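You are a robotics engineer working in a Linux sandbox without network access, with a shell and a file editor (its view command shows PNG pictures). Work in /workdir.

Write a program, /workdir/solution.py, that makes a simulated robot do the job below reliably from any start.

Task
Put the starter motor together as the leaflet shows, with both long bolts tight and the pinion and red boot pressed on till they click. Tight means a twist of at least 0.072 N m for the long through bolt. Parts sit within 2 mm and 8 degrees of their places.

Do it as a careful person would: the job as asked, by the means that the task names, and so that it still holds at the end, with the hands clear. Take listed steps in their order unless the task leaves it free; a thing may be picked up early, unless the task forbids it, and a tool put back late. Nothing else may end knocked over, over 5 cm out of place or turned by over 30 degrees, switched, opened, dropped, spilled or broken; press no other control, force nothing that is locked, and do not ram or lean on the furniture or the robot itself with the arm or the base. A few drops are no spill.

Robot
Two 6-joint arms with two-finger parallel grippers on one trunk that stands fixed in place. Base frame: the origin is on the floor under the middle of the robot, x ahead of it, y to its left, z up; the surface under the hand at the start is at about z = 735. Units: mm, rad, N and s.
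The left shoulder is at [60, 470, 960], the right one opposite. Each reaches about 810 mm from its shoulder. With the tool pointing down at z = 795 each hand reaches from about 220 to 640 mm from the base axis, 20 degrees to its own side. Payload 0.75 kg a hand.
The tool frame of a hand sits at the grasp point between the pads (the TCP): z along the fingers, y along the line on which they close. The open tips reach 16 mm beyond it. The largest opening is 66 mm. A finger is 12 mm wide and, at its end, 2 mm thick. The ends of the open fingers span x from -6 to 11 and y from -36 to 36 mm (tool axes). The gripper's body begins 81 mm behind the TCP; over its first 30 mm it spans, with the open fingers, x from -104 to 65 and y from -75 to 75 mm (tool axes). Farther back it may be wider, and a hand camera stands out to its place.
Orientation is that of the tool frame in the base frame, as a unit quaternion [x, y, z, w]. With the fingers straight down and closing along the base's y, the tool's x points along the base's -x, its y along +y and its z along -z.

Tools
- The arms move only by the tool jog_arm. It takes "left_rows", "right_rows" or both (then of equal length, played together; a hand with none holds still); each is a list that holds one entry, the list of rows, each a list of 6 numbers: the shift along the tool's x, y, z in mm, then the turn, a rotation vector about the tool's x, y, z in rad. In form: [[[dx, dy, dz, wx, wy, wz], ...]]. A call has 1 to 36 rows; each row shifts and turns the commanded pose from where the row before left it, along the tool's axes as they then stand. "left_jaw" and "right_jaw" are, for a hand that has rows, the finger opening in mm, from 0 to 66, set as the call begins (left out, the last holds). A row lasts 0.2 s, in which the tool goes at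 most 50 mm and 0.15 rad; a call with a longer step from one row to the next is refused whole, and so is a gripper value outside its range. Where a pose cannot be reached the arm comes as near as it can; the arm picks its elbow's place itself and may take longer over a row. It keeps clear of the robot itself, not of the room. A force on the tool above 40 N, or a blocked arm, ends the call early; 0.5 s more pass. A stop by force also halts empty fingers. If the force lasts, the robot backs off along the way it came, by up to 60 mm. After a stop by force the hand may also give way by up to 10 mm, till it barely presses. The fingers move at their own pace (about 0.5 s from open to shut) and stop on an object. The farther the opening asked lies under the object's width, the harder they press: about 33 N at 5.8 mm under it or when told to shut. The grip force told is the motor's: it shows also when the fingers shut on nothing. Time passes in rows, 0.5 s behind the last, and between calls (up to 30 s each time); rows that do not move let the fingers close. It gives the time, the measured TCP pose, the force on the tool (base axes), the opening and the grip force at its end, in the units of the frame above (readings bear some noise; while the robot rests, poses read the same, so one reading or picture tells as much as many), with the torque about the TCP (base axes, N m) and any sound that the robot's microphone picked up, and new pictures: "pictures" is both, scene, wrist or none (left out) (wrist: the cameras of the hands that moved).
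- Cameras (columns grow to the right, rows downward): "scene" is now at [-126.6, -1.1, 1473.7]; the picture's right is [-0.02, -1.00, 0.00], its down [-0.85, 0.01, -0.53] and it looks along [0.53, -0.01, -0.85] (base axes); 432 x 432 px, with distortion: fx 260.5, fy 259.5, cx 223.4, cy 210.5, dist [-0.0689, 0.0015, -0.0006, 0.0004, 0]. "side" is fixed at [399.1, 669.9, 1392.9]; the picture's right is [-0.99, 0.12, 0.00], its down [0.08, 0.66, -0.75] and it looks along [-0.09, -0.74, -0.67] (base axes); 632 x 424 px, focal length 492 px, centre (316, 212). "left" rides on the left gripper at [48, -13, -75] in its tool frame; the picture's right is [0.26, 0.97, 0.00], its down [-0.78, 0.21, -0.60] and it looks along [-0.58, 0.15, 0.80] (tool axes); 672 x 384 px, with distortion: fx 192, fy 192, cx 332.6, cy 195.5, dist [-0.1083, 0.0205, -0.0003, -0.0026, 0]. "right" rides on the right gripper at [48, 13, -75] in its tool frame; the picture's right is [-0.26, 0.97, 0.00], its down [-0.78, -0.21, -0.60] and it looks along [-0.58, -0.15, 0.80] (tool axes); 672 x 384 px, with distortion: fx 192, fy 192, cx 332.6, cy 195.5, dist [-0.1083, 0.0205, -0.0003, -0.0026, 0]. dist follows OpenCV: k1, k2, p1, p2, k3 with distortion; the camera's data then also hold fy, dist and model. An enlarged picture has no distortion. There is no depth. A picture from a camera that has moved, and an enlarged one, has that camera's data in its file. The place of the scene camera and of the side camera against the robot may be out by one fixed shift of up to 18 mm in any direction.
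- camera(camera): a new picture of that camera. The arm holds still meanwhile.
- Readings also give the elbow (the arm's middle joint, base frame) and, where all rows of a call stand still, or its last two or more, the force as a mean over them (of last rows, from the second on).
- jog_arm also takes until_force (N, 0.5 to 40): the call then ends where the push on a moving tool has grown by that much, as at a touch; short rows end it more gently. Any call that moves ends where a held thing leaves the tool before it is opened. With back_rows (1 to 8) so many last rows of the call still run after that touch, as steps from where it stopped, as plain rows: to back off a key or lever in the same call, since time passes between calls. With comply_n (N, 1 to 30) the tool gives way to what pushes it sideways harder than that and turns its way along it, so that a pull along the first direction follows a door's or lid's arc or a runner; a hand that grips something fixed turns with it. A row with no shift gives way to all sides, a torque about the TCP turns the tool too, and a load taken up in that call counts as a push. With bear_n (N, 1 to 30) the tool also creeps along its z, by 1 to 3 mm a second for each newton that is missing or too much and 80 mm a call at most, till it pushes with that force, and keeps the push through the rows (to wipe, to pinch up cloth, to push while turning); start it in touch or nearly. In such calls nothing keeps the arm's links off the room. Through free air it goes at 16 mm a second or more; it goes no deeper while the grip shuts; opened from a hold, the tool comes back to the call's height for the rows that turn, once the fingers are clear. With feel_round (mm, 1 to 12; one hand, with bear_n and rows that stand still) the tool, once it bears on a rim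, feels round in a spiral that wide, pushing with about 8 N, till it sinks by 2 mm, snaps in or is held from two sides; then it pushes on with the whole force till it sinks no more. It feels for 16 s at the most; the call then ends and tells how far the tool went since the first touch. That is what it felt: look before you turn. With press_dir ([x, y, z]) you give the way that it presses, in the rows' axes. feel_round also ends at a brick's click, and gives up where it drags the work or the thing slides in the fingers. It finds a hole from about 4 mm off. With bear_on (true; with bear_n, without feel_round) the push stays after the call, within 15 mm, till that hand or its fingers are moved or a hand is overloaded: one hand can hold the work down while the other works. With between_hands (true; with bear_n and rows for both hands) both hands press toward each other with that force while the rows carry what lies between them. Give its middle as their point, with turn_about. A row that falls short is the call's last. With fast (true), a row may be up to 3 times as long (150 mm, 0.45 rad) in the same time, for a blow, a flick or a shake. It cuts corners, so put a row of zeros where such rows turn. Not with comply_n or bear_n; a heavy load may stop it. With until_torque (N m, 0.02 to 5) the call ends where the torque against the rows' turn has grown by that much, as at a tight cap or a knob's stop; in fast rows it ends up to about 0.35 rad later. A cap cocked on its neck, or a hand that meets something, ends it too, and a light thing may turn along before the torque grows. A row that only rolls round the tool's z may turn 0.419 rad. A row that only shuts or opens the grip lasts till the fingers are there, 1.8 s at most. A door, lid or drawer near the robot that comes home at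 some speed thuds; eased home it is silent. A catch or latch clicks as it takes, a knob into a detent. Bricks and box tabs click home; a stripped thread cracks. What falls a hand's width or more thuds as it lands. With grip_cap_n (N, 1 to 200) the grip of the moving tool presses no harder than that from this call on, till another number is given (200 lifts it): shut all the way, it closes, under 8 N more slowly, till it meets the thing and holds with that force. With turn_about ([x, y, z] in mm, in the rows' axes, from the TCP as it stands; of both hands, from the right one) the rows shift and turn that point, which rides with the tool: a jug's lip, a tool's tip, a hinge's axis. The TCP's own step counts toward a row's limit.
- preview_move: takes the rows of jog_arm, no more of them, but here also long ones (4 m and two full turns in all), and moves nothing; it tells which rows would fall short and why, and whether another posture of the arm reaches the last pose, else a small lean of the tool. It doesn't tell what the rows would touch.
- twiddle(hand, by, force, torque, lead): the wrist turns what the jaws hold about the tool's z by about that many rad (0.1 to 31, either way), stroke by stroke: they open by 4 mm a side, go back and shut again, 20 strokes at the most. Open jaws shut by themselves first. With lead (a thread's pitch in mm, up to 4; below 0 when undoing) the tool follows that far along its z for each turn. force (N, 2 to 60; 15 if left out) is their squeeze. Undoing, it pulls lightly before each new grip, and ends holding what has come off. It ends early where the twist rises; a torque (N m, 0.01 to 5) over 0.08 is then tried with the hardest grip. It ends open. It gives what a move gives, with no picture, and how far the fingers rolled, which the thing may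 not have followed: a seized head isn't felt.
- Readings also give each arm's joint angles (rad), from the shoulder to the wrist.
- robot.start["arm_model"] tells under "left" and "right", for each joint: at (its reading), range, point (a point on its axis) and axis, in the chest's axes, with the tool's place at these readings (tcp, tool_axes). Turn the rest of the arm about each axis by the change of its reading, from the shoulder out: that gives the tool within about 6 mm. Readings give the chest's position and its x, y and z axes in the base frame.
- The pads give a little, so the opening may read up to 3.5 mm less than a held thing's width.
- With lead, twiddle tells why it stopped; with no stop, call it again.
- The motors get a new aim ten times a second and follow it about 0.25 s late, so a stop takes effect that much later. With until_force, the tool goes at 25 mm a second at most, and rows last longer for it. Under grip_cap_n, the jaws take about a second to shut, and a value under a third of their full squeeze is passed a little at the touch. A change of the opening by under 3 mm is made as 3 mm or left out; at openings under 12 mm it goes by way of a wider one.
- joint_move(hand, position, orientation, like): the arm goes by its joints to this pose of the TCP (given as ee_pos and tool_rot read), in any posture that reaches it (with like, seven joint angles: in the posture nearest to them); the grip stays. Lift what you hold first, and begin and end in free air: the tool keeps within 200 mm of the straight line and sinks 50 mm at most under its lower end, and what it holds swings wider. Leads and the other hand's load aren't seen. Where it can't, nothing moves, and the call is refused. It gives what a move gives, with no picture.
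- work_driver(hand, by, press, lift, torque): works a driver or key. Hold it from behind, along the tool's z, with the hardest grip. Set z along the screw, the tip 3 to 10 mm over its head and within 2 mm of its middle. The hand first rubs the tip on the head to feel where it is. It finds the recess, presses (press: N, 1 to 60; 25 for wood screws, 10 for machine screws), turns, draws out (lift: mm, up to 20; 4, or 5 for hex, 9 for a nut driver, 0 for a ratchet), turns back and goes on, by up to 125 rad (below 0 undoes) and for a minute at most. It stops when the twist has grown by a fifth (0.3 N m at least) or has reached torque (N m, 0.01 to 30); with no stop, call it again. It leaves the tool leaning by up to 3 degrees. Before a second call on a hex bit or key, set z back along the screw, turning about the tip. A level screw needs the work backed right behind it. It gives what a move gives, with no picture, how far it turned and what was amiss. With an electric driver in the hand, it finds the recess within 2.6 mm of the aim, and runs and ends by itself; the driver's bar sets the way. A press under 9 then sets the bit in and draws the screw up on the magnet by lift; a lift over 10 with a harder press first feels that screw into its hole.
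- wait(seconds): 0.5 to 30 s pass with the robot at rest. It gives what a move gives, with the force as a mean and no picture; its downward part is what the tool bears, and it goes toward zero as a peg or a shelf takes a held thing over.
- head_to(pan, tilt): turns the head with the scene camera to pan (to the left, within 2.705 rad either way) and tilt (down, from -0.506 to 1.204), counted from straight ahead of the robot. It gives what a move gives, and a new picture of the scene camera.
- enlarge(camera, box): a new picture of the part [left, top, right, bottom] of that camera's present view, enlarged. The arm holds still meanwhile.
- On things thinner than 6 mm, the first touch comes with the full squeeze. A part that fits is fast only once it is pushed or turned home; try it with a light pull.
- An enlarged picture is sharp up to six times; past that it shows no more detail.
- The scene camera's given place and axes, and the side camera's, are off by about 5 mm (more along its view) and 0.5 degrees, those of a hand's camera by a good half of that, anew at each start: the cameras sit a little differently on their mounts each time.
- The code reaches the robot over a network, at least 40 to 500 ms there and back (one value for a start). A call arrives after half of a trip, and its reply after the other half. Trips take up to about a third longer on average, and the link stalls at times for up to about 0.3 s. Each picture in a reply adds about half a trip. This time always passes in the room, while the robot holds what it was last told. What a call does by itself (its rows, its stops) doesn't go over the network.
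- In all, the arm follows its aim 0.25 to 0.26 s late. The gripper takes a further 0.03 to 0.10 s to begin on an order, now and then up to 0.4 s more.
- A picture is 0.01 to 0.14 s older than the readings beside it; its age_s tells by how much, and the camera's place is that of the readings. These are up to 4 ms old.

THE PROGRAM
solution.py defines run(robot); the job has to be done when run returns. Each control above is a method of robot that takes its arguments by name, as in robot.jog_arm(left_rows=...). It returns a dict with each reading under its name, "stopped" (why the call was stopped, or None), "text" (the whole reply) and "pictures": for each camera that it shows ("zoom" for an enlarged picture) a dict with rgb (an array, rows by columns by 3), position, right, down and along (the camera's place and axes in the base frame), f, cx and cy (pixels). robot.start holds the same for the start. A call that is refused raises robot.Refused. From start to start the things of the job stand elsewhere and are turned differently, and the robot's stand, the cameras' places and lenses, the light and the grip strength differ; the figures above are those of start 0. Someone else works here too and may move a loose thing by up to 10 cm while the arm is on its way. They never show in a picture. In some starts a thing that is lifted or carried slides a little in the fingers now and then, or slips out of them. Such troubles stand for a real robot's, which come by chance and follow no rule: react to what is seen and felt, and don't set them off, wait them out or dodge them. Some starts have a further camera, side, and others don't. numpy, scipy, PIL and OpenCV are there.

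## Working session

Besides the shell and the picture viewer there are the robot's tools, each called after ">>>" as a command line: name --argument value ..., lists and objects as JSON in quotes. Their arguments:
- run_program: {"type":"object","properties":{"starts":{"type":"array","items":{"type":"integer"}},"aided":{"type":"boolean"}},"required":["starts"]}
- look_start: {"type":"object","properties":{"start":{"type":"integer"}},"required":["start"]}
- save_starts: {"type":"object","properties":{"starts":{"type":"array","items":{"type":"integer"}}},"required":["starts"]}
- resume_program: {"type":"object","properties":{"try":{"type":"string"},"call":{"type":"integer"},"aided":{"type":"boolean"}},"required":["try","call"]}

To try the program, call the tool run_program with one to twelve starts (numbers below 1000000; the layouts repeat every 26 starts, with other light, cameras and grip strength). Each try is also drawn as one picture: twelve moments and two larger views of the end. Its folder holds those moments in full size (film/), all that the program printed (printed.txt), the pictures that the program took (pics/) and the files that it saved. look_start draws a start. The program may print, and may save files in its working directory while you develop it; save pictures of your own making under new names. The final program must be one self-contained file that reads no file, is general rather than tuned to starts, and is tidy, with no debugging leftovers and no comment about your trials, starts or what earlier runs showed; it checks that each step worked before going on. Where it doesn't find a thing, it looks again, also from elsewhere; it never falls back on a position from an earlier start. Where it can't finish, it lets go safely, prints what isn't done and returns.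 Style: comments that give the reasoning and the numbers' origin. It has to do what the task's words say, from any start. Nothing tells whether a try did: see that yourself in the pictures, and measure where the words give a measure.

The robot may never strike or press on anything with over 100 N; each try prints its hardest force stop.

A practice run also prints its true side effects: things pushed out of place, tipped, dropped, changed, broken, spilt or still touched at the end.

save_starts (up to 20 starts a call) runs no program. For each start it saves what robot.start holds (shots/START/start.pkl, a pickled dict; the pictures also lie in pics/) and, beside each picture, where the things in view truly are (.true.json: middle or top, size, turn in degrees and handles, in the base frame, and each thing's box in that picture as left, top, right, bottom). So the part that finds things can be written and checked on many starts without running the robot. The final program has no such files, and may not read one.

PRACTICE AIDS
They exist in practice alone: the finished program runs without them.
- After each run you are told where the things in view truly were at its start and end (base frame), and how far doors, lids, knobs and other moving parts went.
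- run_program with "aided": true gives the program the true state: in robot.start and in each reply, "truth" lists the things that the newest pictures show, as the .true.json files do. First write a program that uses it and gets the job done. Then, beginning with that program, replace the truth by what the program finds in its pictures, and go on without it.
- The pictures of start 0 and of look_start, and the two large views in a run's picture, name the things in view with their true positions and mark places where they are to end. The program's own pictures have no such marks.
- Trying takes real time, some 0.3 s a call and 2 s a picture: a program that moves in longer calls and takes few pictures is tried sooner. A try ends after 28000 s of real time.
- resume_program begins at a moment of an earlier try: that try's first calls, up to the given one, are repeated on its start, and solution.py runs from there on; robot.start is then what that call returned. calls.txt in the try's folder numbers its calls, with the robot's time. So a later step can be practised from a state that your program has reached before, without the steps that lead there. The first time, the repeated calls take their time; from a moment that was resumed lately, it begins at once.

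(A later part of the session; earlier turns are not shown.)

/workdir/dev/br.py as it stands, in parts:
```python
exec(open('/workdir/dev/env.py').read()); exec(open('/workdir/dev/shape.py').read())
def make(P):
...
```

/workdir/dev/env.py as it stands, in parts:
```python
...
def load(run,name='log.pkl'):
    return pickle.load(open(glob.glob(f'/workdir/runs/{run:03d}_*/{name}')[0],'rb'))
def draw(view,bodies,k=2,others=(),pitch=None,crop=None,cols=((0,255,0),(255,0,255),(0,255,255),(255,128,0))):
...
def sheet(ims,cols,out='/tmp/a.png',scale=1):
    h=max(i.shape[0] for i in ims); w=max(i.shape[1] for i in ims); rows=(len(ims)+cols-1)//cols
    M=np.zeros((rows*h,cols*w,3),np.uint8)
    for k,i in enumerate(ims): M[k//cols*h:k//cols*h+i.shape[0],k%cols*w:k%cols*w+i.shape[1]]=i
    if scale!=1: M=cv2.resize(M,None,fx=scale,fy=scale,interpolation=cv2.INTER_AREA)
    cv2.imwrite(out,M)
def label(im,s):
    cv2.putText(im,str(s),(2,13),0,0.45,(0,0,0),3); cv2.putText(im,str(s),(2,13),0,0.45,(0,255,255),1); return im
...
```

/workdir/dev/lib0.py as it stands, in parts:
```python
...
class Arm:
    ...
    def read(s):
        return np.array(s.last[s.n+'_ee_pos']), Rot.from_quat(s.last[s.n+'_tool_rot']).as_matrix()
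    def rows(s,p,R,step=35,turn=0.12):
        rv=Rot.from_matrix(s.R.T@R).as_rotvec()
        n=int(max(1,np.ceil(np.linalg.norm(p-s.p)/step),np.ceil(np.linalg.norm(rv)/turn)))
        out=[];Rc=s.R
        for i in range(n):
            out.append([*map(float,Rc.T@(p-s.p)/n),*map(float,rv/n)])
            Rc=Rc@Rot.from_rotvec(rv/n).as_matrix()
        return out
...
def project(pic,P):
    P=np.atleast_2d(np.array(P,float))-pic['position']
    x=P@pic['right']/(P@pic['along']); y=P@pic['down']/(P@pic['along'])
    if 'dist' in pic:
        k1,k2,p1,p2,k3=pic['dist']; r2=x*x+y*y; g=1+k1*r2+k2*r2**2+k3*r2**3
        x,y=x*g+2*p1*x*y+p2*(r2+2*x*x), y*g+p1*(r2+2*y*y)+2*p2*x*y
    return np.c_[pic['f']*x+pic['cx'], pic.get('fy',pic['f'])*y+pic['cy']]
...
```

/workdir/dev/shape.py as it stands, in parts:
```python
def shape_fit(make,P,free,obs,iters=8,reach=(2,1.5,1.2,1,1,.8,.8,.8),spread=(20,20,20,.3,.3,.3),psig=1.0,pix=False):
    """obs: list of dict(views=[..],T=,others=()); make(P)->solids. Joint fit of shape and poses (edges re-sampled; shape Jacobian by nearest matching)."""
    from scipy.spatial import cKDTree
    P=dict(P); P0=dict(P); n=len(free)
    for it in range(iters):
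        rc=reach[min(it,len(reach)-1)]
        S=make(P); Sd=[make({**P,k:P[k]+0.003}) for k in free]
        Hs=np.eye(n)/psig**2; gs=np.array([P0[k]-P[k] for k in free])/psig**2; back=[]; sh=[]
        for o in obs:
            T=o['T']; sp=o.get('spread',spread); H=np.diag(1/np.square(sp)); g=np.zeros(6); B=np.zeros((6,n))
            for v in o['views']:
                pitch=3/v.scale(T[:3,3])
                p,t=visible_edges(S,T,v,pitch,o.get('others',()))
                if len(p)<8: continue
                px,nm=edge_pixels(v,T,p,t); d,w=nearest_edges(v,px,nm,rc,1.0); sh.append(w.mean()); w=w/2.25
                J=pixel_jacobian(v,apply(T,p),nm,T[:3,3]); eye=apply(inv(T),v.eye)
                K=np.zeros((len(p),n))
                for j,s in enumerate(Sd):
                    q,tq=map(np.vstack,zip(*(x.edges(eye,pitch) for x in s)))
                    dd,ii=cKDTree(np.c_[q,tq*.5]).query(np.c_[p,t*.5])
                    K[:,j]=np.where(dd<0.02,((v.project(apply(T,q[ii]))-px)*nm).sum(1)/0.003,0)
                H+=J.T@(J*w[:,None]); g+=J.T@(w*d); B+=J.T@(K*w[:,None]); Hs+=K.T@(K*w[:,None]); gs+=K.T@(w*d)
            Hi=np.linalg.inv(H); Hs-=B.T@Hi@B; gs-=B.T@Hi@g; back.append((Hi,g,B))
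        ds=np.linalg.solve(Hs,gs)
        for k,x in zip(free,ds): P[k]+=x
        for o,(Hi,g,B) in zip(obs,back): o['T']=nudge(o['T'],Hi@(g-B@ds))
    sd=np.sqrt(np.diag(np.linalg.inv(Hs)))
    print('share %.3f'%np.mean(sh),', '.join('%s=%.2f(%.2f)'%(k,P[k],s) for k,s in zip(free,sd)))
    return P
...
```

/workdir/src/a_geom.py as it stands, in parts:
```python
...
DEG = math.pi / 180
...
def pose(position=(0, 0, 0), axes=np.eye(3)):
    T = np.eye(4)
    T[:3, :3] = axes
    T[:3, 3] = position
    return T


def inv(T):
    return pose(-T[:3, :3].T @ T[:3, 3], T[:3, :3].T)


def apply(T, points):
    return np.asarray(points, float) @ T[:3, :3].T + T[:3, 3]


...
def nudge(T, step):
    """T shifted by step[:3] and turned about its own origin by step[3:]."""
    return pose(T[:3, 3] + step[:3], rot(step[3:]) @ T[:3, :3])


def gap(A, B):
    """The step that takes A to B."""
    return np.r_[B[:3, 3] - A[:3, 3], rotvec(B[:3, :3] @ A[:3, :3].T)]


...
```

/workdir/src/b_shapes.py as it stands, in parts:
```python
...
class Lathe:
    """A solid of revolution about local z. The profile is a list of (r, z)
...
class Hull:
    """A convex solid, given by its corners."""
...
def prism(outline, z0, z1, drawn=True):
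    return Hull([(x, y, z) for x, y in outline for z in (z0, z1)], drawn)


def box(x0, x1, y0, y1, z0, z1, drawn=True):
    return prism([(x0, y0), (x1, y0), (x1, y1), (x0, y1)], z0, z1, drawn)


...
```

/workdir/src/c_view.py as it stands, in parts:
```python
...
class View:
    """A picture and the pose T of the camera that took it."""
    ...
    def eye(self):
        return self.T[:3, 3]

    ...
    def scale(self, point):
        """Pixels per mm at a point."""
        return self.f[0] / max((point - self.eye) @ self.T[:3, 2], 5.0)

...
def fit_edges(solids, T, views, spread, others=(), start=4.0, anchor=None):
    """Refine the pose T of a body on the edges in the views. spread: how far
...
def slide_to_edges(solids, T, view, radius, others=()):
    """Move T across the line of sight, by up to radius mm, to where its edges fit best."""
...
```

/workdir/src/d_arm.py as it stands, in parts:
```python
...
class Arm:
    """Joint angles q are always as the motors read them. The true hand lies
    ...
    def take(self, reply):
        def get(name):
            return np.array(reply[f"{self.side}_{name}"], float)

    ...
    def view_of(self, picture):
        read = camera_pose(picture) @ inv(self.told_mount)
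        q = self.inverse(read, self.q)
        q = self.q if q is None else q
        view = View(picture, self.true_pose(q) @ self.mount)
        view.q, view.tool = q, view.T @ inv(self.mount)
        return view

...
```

```bash
cd /workdir
rm -f /tmp/a.png; cat > dev/show.py <<'E'
exec(open('/workdir/dev/env.py').read())
D=load(int(sys.argv[1]))
sheet([label(D['log'][int(i)]['pic']['rgb'][...,::-1].copy(),i) for i in sys.argv[4:]],int(sys.argv[2]),scale=float(sys.argv[3]))
E
python3 dev/show.py 12 2 1 48 49 57 58 59 65 64 70
```

```text
(no output)
```

View /tmp/a.png

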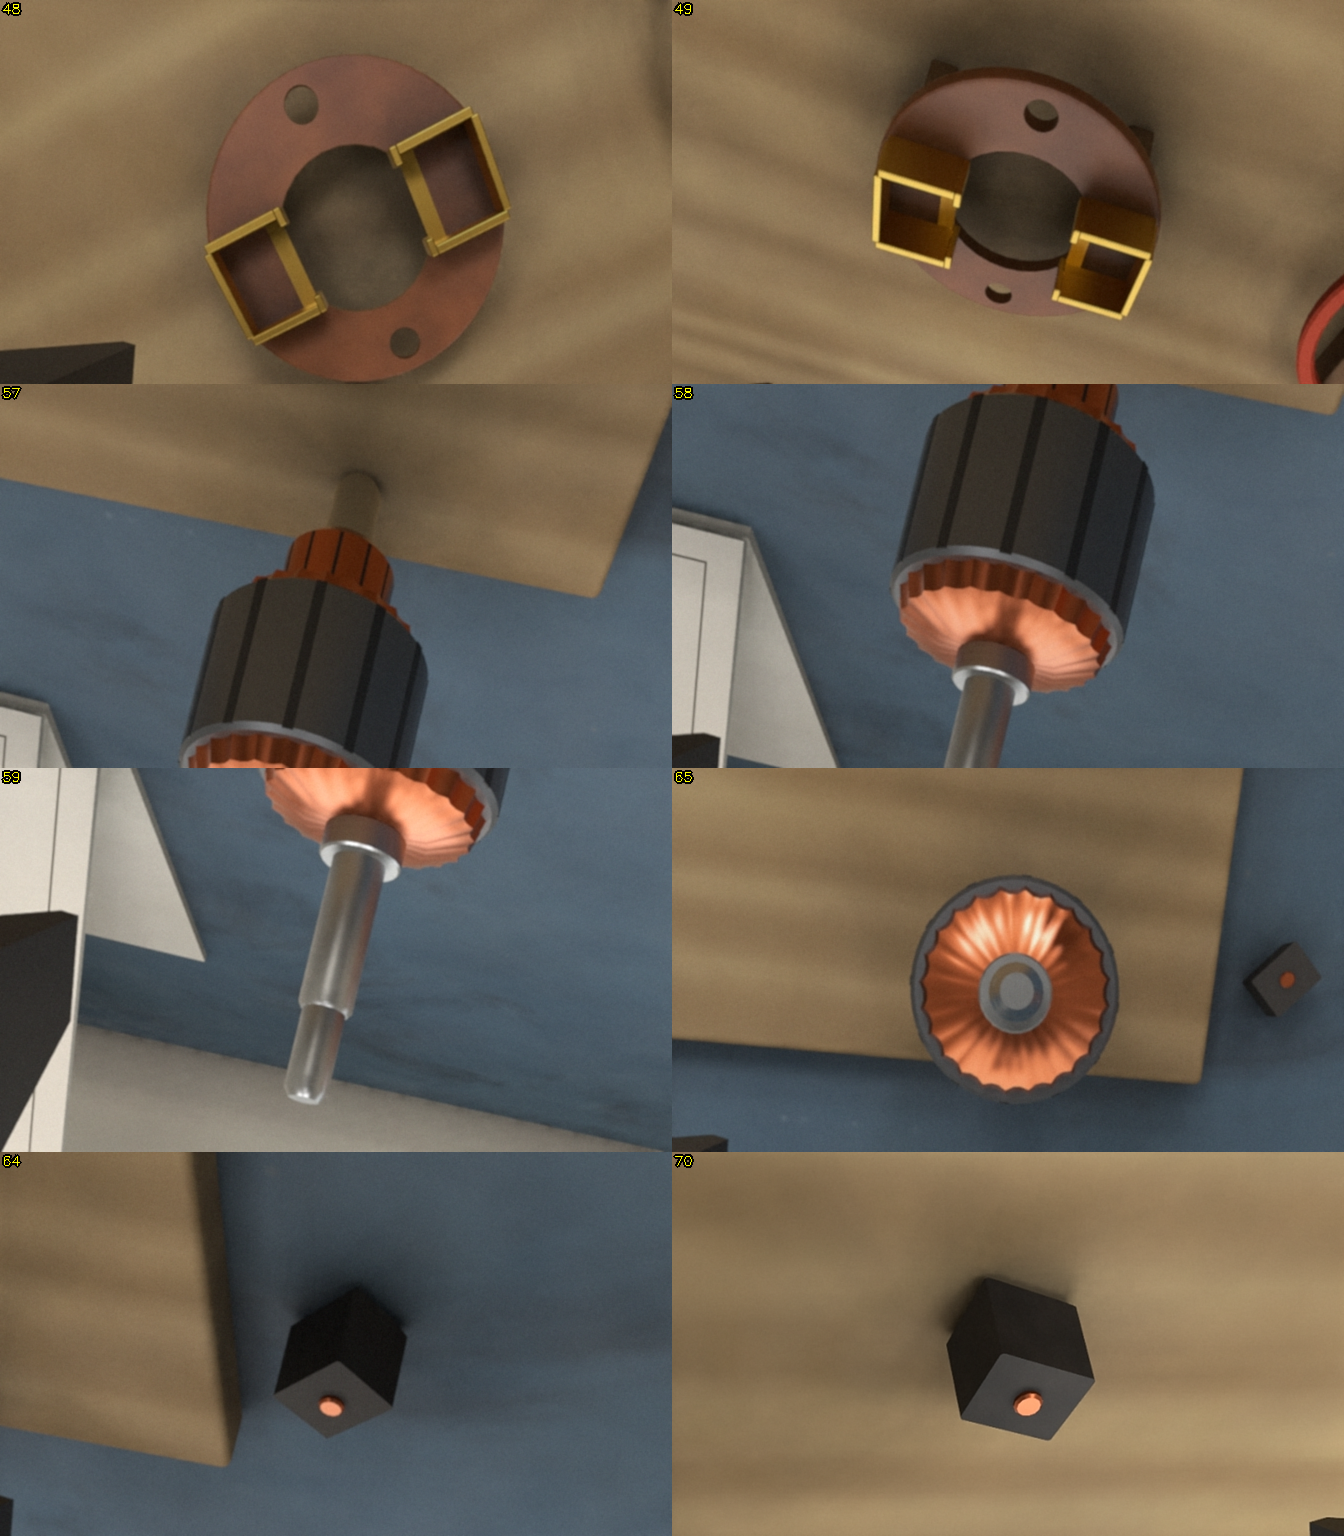

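```bash
cd /workdir && rm -f /tmp/a.png; python3 dev/show.py 12 3 0.66 38 41 46 39 40 47 73 76 79 74 77 82 75 78 81
```

```text
(no output)
```

View /tmp/a.png

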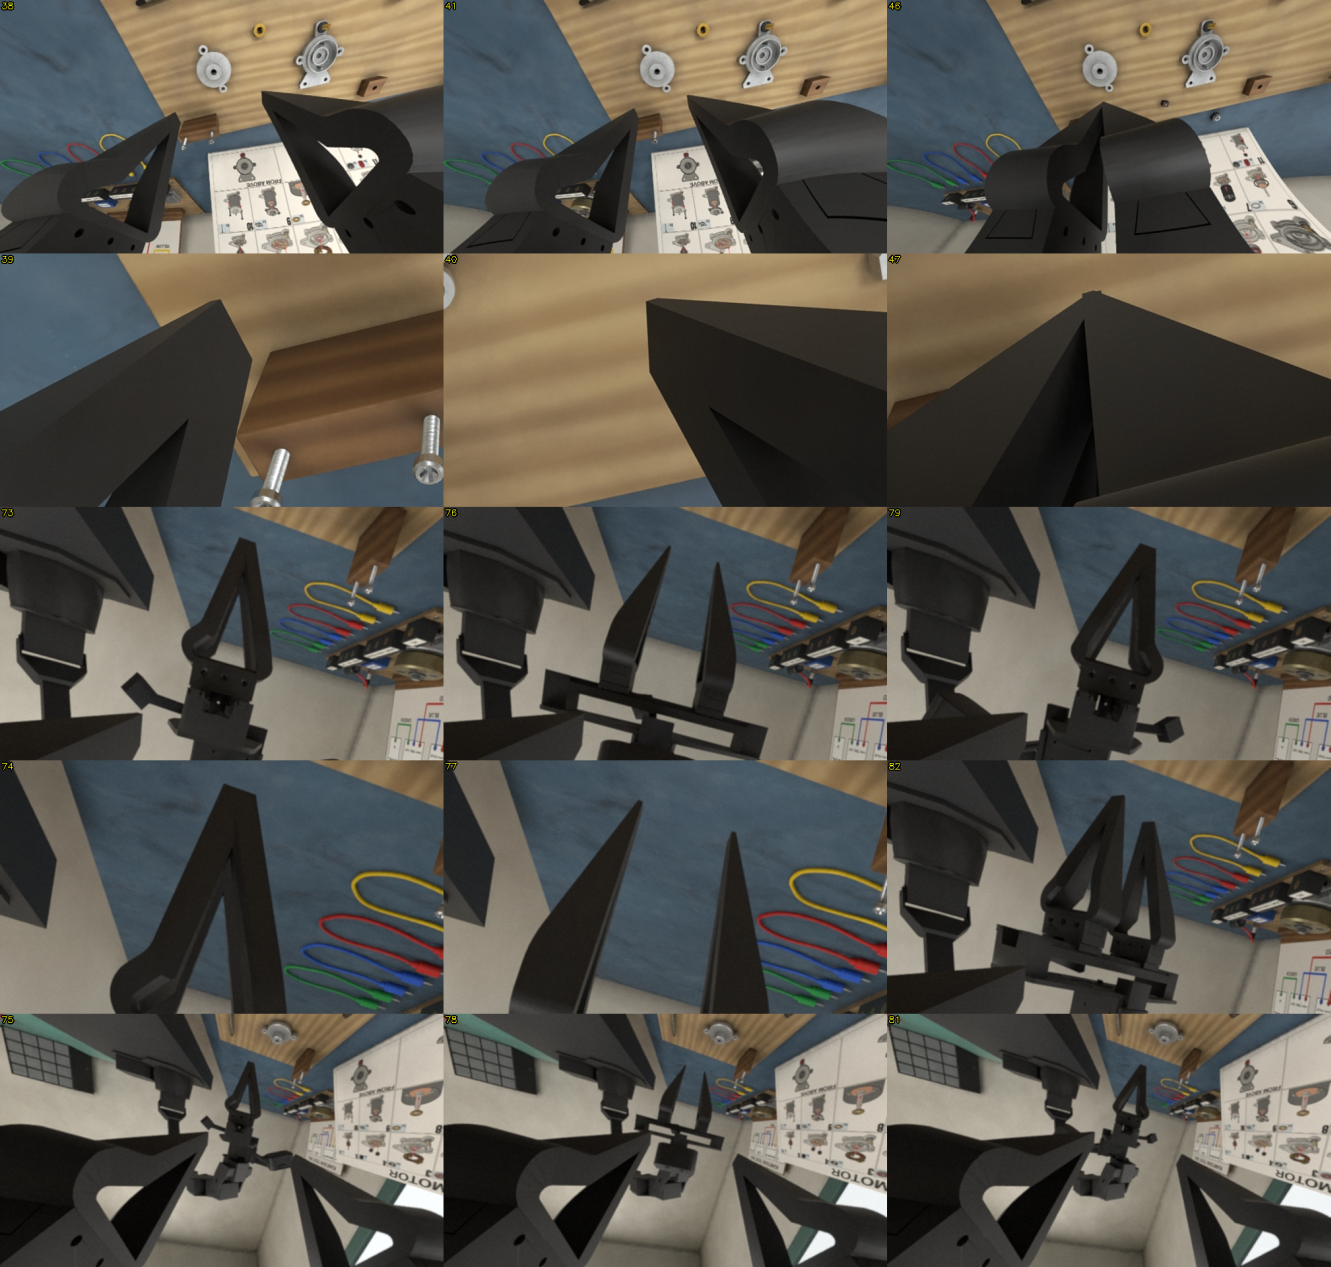

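```bash
cd /workdir && python3 - <<'E'
s=open('dev/shape.py').read()
s=s.replace("        S=make(P); Sd=[make({**P,k:P[k]+0.003}) for k in free]\n","        per=make.__code__.co_argcount>1\n        if not per: S=make(P); Sd=[make({**P,k:P[k]+0.003}) for k in free]\n")
s=s.replace("                pitch=3/v.scale(T[:3,3])\n","                pitch=3/v.scale(T[:3,3])\n                if per: S=make(P,v); Sd=[make({**P,k:P[k]+0.003},v) for k in free]\n")
open('dev/shape.py','w').write(s)
E
cat > dev/fing.py <<'E'
exec(open('/workdir/dev/env.py').read()); exec(open('/workdir/dev/shape.py').read())
class Rb: pass
D=load(12); rb=Rb(); rb.start=D['start']; AR={s:Arm(rb,s) for s in('left','right')}
AR['right'].errors[:6]=np.array([-.9,-.4,.5,2.2,-.2,-4.9])*DEG; AR['left'].errors[:6]=np.array([-.9,-.3,.4,2.6,-.9,3.3])*DEG
def make(P,v):
    g=type('o',(),P); h=v.open/2
    return [Hull([(x,s*(h+y),z) for x,y,z in [(6,g.y0,16),(g.xt,g.y0,16),(6,g.t0,16),(g.xt,g.t0,16),(g.xa,g.y1,-25),(g.xb,g.y1,-25),(g.xa,g.t1,-25),(g.xb,g.t1,-25)]]) for s in(-1,1)]
P=dict(xt=-6,y0=0,t0=1.5,xa=22,xb=-10,y1=0,t1=13)
obs=[]
for side,A in AR.items():
    vs=[]
    for e in D['log']:
        if e['tag']=='own' and e['arm']==side:
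            v=View(e['pic'],np.eye(4)); v.open=e['r'][side+'_grip_width']; vs.append(v)
    obs.append(dict(views=vs,T=inv(A.told_mount),spread=(4,4,4,.01,.01,.01)))
for e in D['log']:
    if e['tag']=='other_tip':
        AR['left'].take(e['r']); AR['right'].take(e['other']); v=AR['left'].view_of(e['pic']); v.open=e['other']['right_grip_width']
        T,s=slide_to_edges(make(P,v),AR['right'].tool,v,12)
        obs.append(dict(views=[v],T=T,spread=(5,5,5,.02,.02,.02)))
if __name__=='__main__':
    sheet([draw(v,[(make(P,v),o['T'])],k=1) for o in obs for v in o['views']][6:],3,scale=.66)
E
rm -f /tmp/a.png; python3 dev/fing.py
```

```text
(no output)
```

View /tmp/a.png

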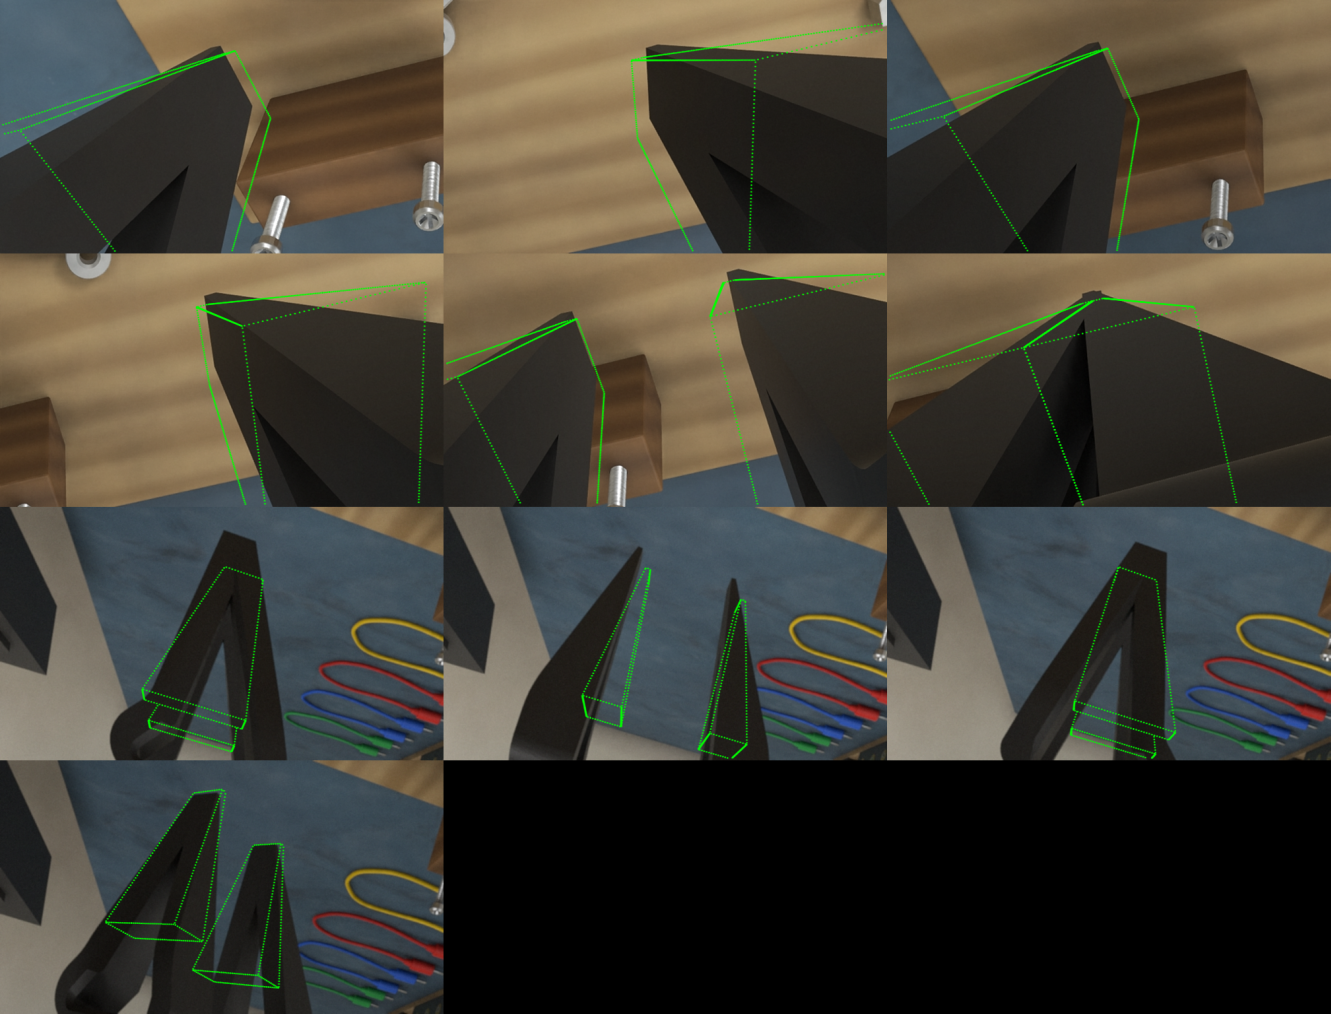

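```bash
cd /workdir && python3 - <<'E'
s=open('dev/fing.py').read()
s=s.replace("    return [Hull(","    S=[Hull(").replace("for s in(-1,1)]\n","for s in(-1,1)]\n    for H in S: H.lines=[l for l in H.lines if l[:,2].max()>0 and (l[0,0]>0)==(l[1,0]>0) or l[:,2].min()>0]\n    return S\n",1)
s=s.replace("P=dict(xt=-6,y0=0,t0=1.5,xa=22,xb=-10,y1=0,t1=13)","P=dict(xt=-6,y0=0.8,t0=2,xa=20,xb=-12,y1=1.5,t1=14)")
s=s.replace("    obs.append(dict(views=vs,T=inv(A.told_mount),","    T,_=slide_to_edges(make(P,vs[-1]),inv(A.told_mount),vs[-1],4)\n    obs.append(dict(views=vs,T=T,")
s=s.replace("if __name__=='__main__':","if __name__=='__main__':\n    P=shape_fit(make,P,list(P),obs,iters=14,reach=(10,10,8,8,6,6,4,4,3,2,1.5,1,1),psig=3)\n    for o,A in zip(obs,AR.values()): print(inv(o['T'])[:3,3],A.told_mount[:3,3],gap(A.told_mount,inv(o['T']))[3:]/DEG,[v.open for v in o['views']])")
open('dev/fing.py','w').write(s)
E
rm -f /tmp/a.png; python3 dev/fing.py
```

```text
share 0.344 xt=-4.15(0.03), y0=-0.10(0.01), t0=0.57(0.03), xa=20.49(0.20), xb=-15.90(0.20), y1=3.46(0.03), t1=17.57(0.05)
[ 51.92 -17.47 -69.9 ] [ 48.6  -13.51 -74.28] [-2.02 -4.66 -0.89] [65.9, 65.9, 40.0, 40.0, 20.0, 0.0]
[ 50.04  14.86 -65.26] [ 46.55  13.3  -74.73] [ 1.26 -5.1   0.64] [65.9, 65.9, 40.0, 40.0, 20.0, 0.0]
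```

View /tmp/a.png

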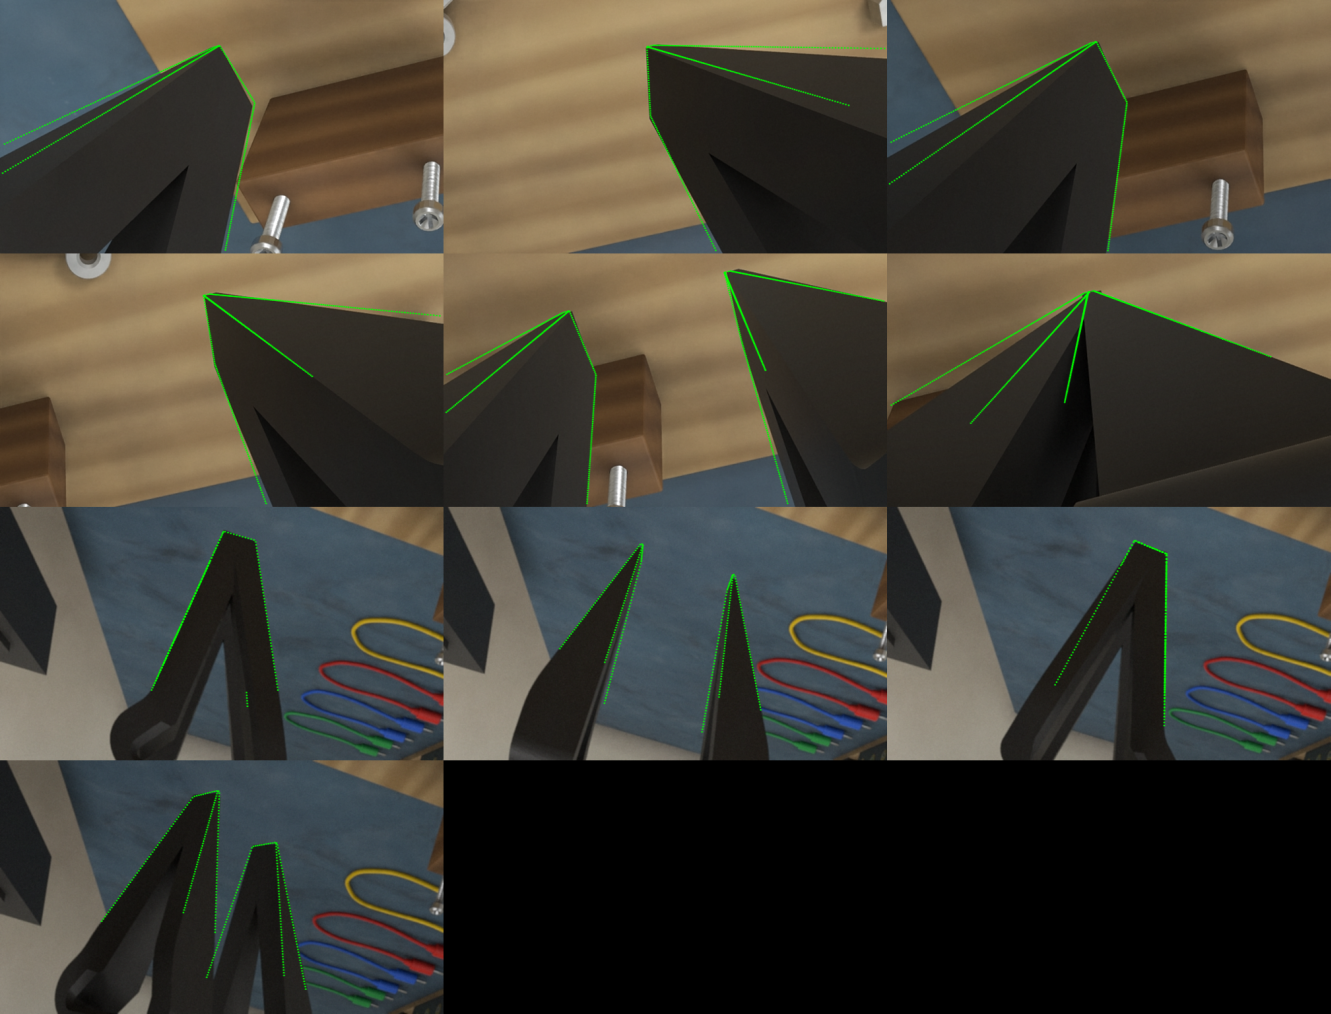

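```bash
cd /workdir && python3 - <<'E'
s=open('dev/shape.py').read()
s=s.replace("g=np.zeros(6); B=","g=H@gap(T,o.get('anchor',T)); B=")
open('dev/shape.py','w').write(s)
s=open('dev/fing.py').read()
s=s.replace("spread=(4,4,4,.01,.01,.01)","anchor=inv(A.told_mount),spread=(6,6,6,.0005,.0005,.0005)").replace("spread=(5,5,5,.02,.02,.02)","anchor=AR['right'].tool,spread=(5,5,5,.004,.004,.004)")
s=s.replace("P=dict(xt=-6,y0=0.8,t0=2,xa=20,xb=-12,y1=1.5,t1=14)","P=dict(xt=-5,y0=0,t0=1.2,xa=22,xb=-12,y1=4,t1=17)")
s=s.replace("psig=3)","psig=10)")
open('dev/fing.py','w').write(s)
E
rm -f /tmp/a.png; python3 dev/fing.py
```

```text
share 0.326 xt=-4.25(0.03), y0=-0.08(0.01), t0=-0.08(0.01), xa=18.56(0.02), xb=-17.30(0.06), y1=3.19(0.02), t1=12.89(0.03)
[ 45.4  -13.99 -75.35] [ 48.6  -13.51 -74.28] [ 0.01  0.   -0.31] [65.9, 65.9, 40.0, 40.0, 20.0, 0.0]
[ 42.85  12.49 -69.82] [ 46.55  13.3  -74.73] [0.03 0.02 0.01] [65.9, 65.9, 40.0, 40.0, 20.0, 0.0]
```

View /tmp/a.png

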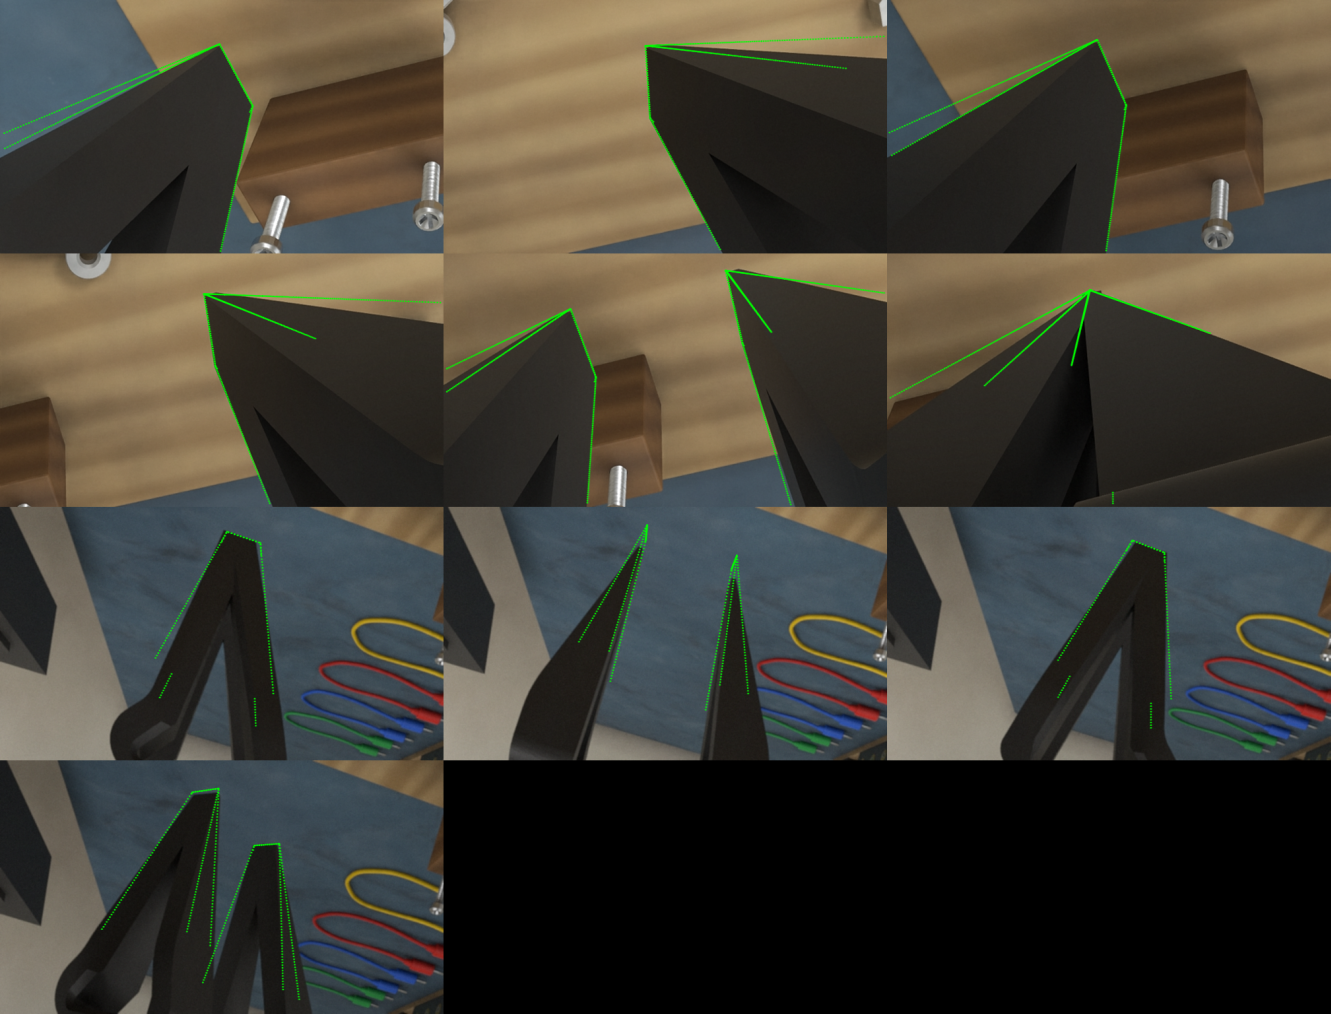

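```bash
cd /workdir && cat > /tmp/s.py <<'E'
exec(open('/workdir/dev/fing.py').read().split("if __name__")[0])
from scipy.optimize import least_squares
def poly(v):
    g=v.rgb.astype(int); m=((g.max(2)<80)&(np.abs(g[...,0]-g[...,2])<16)).astype(np.uint8)
    m=cv2.morphologyEx(m,cv2.MORPH_OPEN,np.ones((3,3),np.uint8))
    return m
# silhouette misfit: signed distance of model outline points to the mask border
def dist(v):
    m=poly(v); n,lab,st,_=cv2.connectedComponentsWithStats(m); m=np.isin(lab,[i for i in range(1,n) if st[i,4]>8000]).astype(np.uint8)
    cs,_=cv2.findContours(m,cv2.RETR_EXTERNAL,cv2.CHAIN_APPROX_NONE); c=np.vstack(cs)[:,0].astype(float)
    return c[(c[:,0]>2)&(c[:,0]<669)&(c[:,1]<381)&(c[:,1]>2)][::3]
def corners(P,v):
    g=type('o',(),P); h=v.open/2
    return [np.array([(x,s*(h+y),z) for x,y,z in [(g.xc,g.y0,16),(g.xt,g.y0,16),(g.xc,g.t0,16-g.dz),(g.xt,g.t0,16-g.dz),(g.xa,g.y1,-35),(g.xb,g.y1,-35),(g.xa,g.t1,-35),(g.xb,g.t1,-35)]]) for s in(-1,1)]
P=dict(xc=6,xt=-5,y0=0,t0=1.2,xa=24,xb=-16,y1=4,t1=20,dz=0); keys=['xt','y0','t0','xa','xb','y1','t1']
for o in obs[:2]:
    for v in o['views']: v.c=dist(v)
def res(x):
    Q={**P,**dict(zip(keys,x))}; r=[]
    for i,o in enumerate(obs[:2]):
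        d=x[len(keys)+6*i:][:6]; T=inv(nudge(inv(o['anchor']),d)); r+=list(d/np.r_[[5]*3,[.0005]*3])
        for v in o['views']:
            if v.open<10: continue
            ds=[]
            for c in corners(Q,v):
                px=v.project(apply(T,c)); E=ConvexHull(px).equations; ds.append((v.c@E[:,:2].T+E[:,2]).max(1))
            r+=list(np.min(ds,0)+0.5)
    return np.array(r)
o=least_squares(res,np.r_[[P[k] for k in keys],np.zeros(12)],loss='cauchy',f_scale=3,x_scale=np.r_[[1]*len(keys),[1,1,1,.01,.01,.01]*2])
o=least_squares(res,o.x,loss='cauchy',f_scale=1,x_scale=np.r_[[1]*len(keys),[1,1,1,.01,.01,.01]*2])
print(dict(zip(keys,o.x.round(2))),np.median(np.abs(o.fun)),np.mean(np.abs(o.fun)<1.5))
for i,A in enumerate(AR.values()): d=o.x[len(keys)+6*i:][:6]; print(A.told_mount[:3,3]+d[:3],d[:3],d[3:]/DEG, A.told_mount[:3,:3].T.round(3).tolist())
E
python3 /tmp/s.py
```

```text
{'xt': np.float64(-3.89), 'y0': np.float64(-0.04), 't0': np.float64(1.69), 'xa': np.float64(16.52), 'xb': np.float64(-21.07), 'y1': np.float64(4.83), 't1': np.float64(24.62)} 1.0492529806129482 0.558982266769468
[ 46.78 -13.78 -75.34] [-1.81 -0.27 -1.06] [ 0.09 -0.53 -0.15] [[0.256, 0.967, 0.001], [-0.774, 0.206, -0.598], [-0.579, 0.152, 0.801]]
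[ 43.38  12.26 -69.67] [-3.17 -1.04  5.06] [ 0.01  0.   -0.19] [[-0.256, 0.967, 0.001], [-0.775, -0.205, -0.598], [-0.578, -0.154, 0.802]]
```

```bash
cd /workdir && cat > dev/fing.py <<'E'
exec(open('/workdir/dev/env.py').read()); exec(open('/workdir/dev/shape.py').read())
class Rb: pass
D=load(12); rb=Rb(); rb.start=D['start']; AR={s:Arm(rb,s) for s in('left','right')}
def make(P,v):
    g=type('o',(),P); h=v.open/2
    S=[Hull([(x,s*(h+y),z) for x,y,z in [(8.5,g.y0,16),(g.xt,g.y0,16),(g.xo,g.t0,16),(g.xt,g.t0,16),(g.xa,g.y1,-4),(g.xb,g.y1,-4),(g.xa2,g.t1,-4),(g.xb,g.t1,-4)]]) for s in(-1,1)]
    for H in S: H.lines=[l for l in H.lines if l[:,2].max()>0 and (l[0,0]>3)==(l[1,0]>3) and not (abs(l[0,1])<h+1.2)!=(abs(l[1,1])<h+3 and l[1,2]<0 or abs(l[1,1])<h+1.2) and 1 or l[:,2].min()>0]
    for H,s in zip(S,(-1,1)):
        c=H.corners; H.lines=[c[[a,b]] for a,b in((0,1),(0,2),(1,5),(2,6),(0,4))]
    return S
P=dict(xt=-1.4,xo=8.5,y0=0,t0=1.7,xa=12.6,xa2=12.6,xb=-8.1,y1=1.9,t1=10.6)
obs=[]
for (side,A),d in zip(AR.items(),([.7,-.3,-1.06],[-.7,-1.04,5.06])):
    vs=[]
    for e in D['log']:
        if e['tag']=='own' and e['arm']==side and e['r'][side+'_grip_width']>10:
            v=View(e['pic'],np.eye(4)); v.open=e['r'][side+'_grip_width']; vs.append(v)
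    obs.append(dict(views=vs,T=inv(nudge(A.told_mount,np.r_[d,0,0,0])),anchor=inv(A.told_mount),spread=(6,6,6,.001,.001,.001)))
if __name__=='__main__':
    P=shape_fit(make,P,list(P),obs,iters=14,reach=(6,6,6,4,4,3,3,2,1.5,1,1),psig=3)
    for o,A in zip(obs,AR.values()): print(inv(o['T'])[:3,3],A.told_mount[:3,3],gap(A.told_mount,inv(o['T']))[3:]/DEG,[v.open for v in o['views']])
    sheet([draw(v,[(make(P,v),o['T'])],k=1) for o in obs for v in o['views'][:2]+o['views'][-1:]],3,scale=.66)
E
rm -f /tmp/a.png; python3 dev/fing.py
```

```text
share 0.661 xt=-1.52(0.03), xo=8.43(0.03), y0=-0.12(0.01), t0=1.65(0.07), xa=12.43(0.03), xa2=12.44(0.04), xb=-8.50(0.07), y1=1.84(0.02), t1=10.54(0.09)
[ 48.27 -13.6  -75.23] [ 48.6  -13.51 -74.28] [ 0.18 -0.04 -0.2 ] [65.9, 65.9, 40.0, 40.0, 20.0]
[ 45.52  12.06 -69.87] [ 46.55  13.3  -74.73] [-0.18  0.09 -0.14] [65.9, 65.9, 40.0, 40.0, 20.0]
```

View /tmp/a.png

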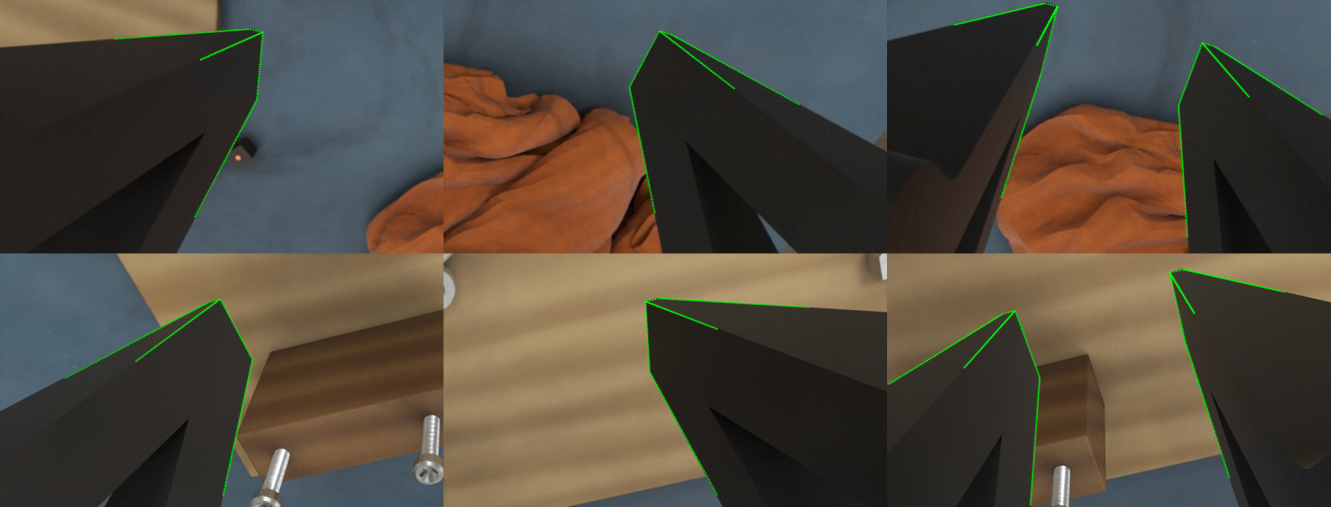

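```bash
cd /workdir
cat > dev/s0.py <<'E'
"""start 0: arms with known calibration"""
exec(open('/workdir/dev/env.py').read()); exec(open('/workdir/dev/shape.py').read())
class Rb: pass
def arms(D):
    rb=Rb(); rb.start=D['start']; AR={s:Arm(rb,s) for s in('left','right')}
    AR['right'].errors[:6]=np.array([-.9,-.4,.5,2.2,-.2,-4.9])*DEG; AR['left'].errors[:6]=np.array([-.9,-.3,.4,2.6,-.9,3.3])*DEG
    if os.path.exists('/workdir/dev/err0.pkl'):
        for s,e in pickle.load(open('/workdir/dev/err0.pkl','rb')).items(): AR[s].errors=e
    for s,p in(('left',(48.27,-13.6,-75.23)),('right',(45.52,12.06,-69.87))): AR[s].mount=pose(p,AR[s].told_mount[:3,:3])
    return AR
def fingers(w):
    return [Hull([(x,s*(w/2+y),z) for x,y,z in [(9,-.3,16.3),(-2,-.3,16.3),(9,2,16.3),(-2,2,16.3),(23,4,-45),(-24,4,-45),(23,28,-45),(-24,28,-45)]],False) for s in(-1,1)]
def groups(run,tag):
    D=load(run); AR=arms(D); G=[]
    for e in D['log']:
        if e['tag'] in(tag,tag+'_tile'):
            A=AR[e['arm']]; A.take(e['r']); v=A.view_of(e['pic'])
            if e['tag']==tag: G.append(dict(views=[],arm=A,others=[(fingers(66),v.tool)]))
            G[-1]['views'].append(v)
    return G
E
cat > dev/br.py <<'E'
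exec(open('/workdir/dev/s0.py').read())
def make(P):
    g=type('o',(),P)
    S=[Lathe([(g.rh,0,0),(g.R,0,0),(g.R,g.zf),(g.Rs,g.zf,0),(g.Rs,g.zc),(g.Rc,g.zs),(g.Ri,g.zs),(g.Ri,g.z0,0),(g.Rb,g.z0,0),(g.Rb,g.zb),(g.Rq,g.zb),(g.Rp,g.zq),(g.Rp,g.z1,0),(g.rh,g.z1)])]
    for s in(-1,1):
        S.append(Lathe([(g.rk,0,0),(g.re,0,0),(g.re,g.ze),(g.rc,g.ze),(g.rk,g.zk)],(0,s*g.ye)))
        S.append(Lathe([(g.rf,g.zp-.01),(g.rf+.01,g.zp,0),(g.rf,g.zp,0)],(g.xf,s*g.yf)))
        S.append(Lathe([(0,g.z0,0),(g.rp,g.z0,0),(g.rp,g.zpc,0),(g.rpt,g.zpt),(0,g.zpt,0)],(s*g.xp,0)))
    S.append(Lathe([(0,g.zd,0),(g.rn,g.zd),(g.rn,g.zn),(g.ru,g.zn,0),(g.ru,g.zu,0),(g.rt,g.zt),(0,g.zt,0)],(g.xt,0)))
    H=prism([(25,-g.y1),(g.x2,-g.y2),(g.x3,-g.y3),(g.x3,g.y3),(g.x2,g.y2),(25,g.y1)],0,g.zp); H.lines=[l for l in H.lines if l[:,0].max()>26 and l[:,2].max()>1]; S.append(H)
    S.append(box(-46,-26,-7.5,7.5,0,g.zd,False))
    return S
P=dict(rh=4.5,R=29.5,zf=10,Rs=24.8,zc=15.5,Rc=24.1,zs=16.5,Ri=22.9,z0=6,Rb=13.7,zb=11,Rq=11.9,Rp=11.3,zq=10.4,z1=5,rk=2.3,re=6,ze=10,rc=4,zk=8,ye=35,rf=3,zp=6.4,xf=44.1,yf=19.8,
 rp=1.7,zpc=17,rpt=1,zpt=19,xp=18,zd=6.5,rn=6.8,zn=9.2,ru=3,zu=21,rt=2,zt=22.5,xt=-39.4,y1=17.7,x2=44.1,y2=29.7,x3=52,y3=27.7)
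if __name__=='__main__':
    G=groups(10,'bracket'); S=make(P); B=pose([412,-30,745])
    for o in G:
        T,s=slide_to_edges(S,B,o['views'][0],10,o['others']); T,s,C=fit_edges(S,T,o['views'][:1],[10,10,10,.1,.1,.1],o['others'],5.5); o['T']=T; print(round(s,2),gap(B,T)*[1,1,1,57.3,57.3,57.3])
    P=shape_fit(make,P,[k for k in P if k not in('ye','z0')],G,iters=10,reach=(8,6,5,4,3,2,1.5,1.2,1,1),psig=2)
    for o in G: print(gap(B,o['T'])*[1,1,1,57.3,57.3,57.3])
    pickle.dump((P,[o['T'] for o in G]),open('/tmp/brP.pkl','wb')); S=make(P)
    sheet([draw(G[i]['views'][j],[(S,G[i]['T'])],k=1,pitch=.7) for i,j in((0,1),(1,1),(1,4),(1,5),(4,1),(3,2))],2)
E
rm -f /tmp/a.png; time python3 dev/br.py
```

```text
0.53 [-2.38 -1.18  1.66 -0.17  0.56  0.08]
0.51 [-0.85 -2.77  0.82 -0.57  0.56  0.09]
0.52 [ 1.04 -2.26  0.21 -0.42  0.31 -0.29]
0.55 [ 1.02  1.65  3.59 -0.14  1.72  0.09]
0.56 [-2.92  1.16  3.11 -0.27  1.47  0.44]
share 0.657 rh=4.53(0.01), R=30.83(0.01), zf=9.51(0.55), Rs=25.82(0.01), zc=16.15(0.55), Rc=24.92(0.01), zs=17.04(0.55), Ri=23.72(0.01), Rb=14.12(0.00), zb=11.49(0.55), Rq=12.20(0.00), Rp=11.81(0.01), zq=10.53(0.55), z1=6.11(0.55), rk=2.46(0.01), re=7.01(0.01), ze=9.97(0.55), rc=4.38(0.01), zk=8.09(0.55), rf=3.36(0.01), zp=5.79(0.55), xf=45.39(0.02), yf=20.61(0.01), rp=2.03(0.01), zpc=17.00(2.00), rpt=1.17(0.01), zpt=18.16(0.55), xp=18.52(0.01), zd=6.12(0.55), rn=7.16(0.01), zn=9.54(0.55), ru=3.08(0.01), zu=21.00(2.00), rt=2.07(0.02), zt=22.24(0.55), xt=-41.16(0.01), y1=17.96(0.02), x2=45.38(0.04), y2=30.84(0.02), x3=53.47(0.02), y3=28.73(0.03)
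[ 1.73  0.43 -2.31  0.04 -0.28  0.11]
[ 1.46  0.96 -3.12 -0.16 -0.25 -0.08]
[ 0.59  1.19 -3.67 -0.26 -0.24 -0.19]
[ 1.87  1.75 -1.84 -0.19  0.1   0.05]
[ 0.4   3.27 -2.37 -0.24  0.52  0.31]
real	0m45.794s
user	1m15.815s
sys	0m0.193s
```

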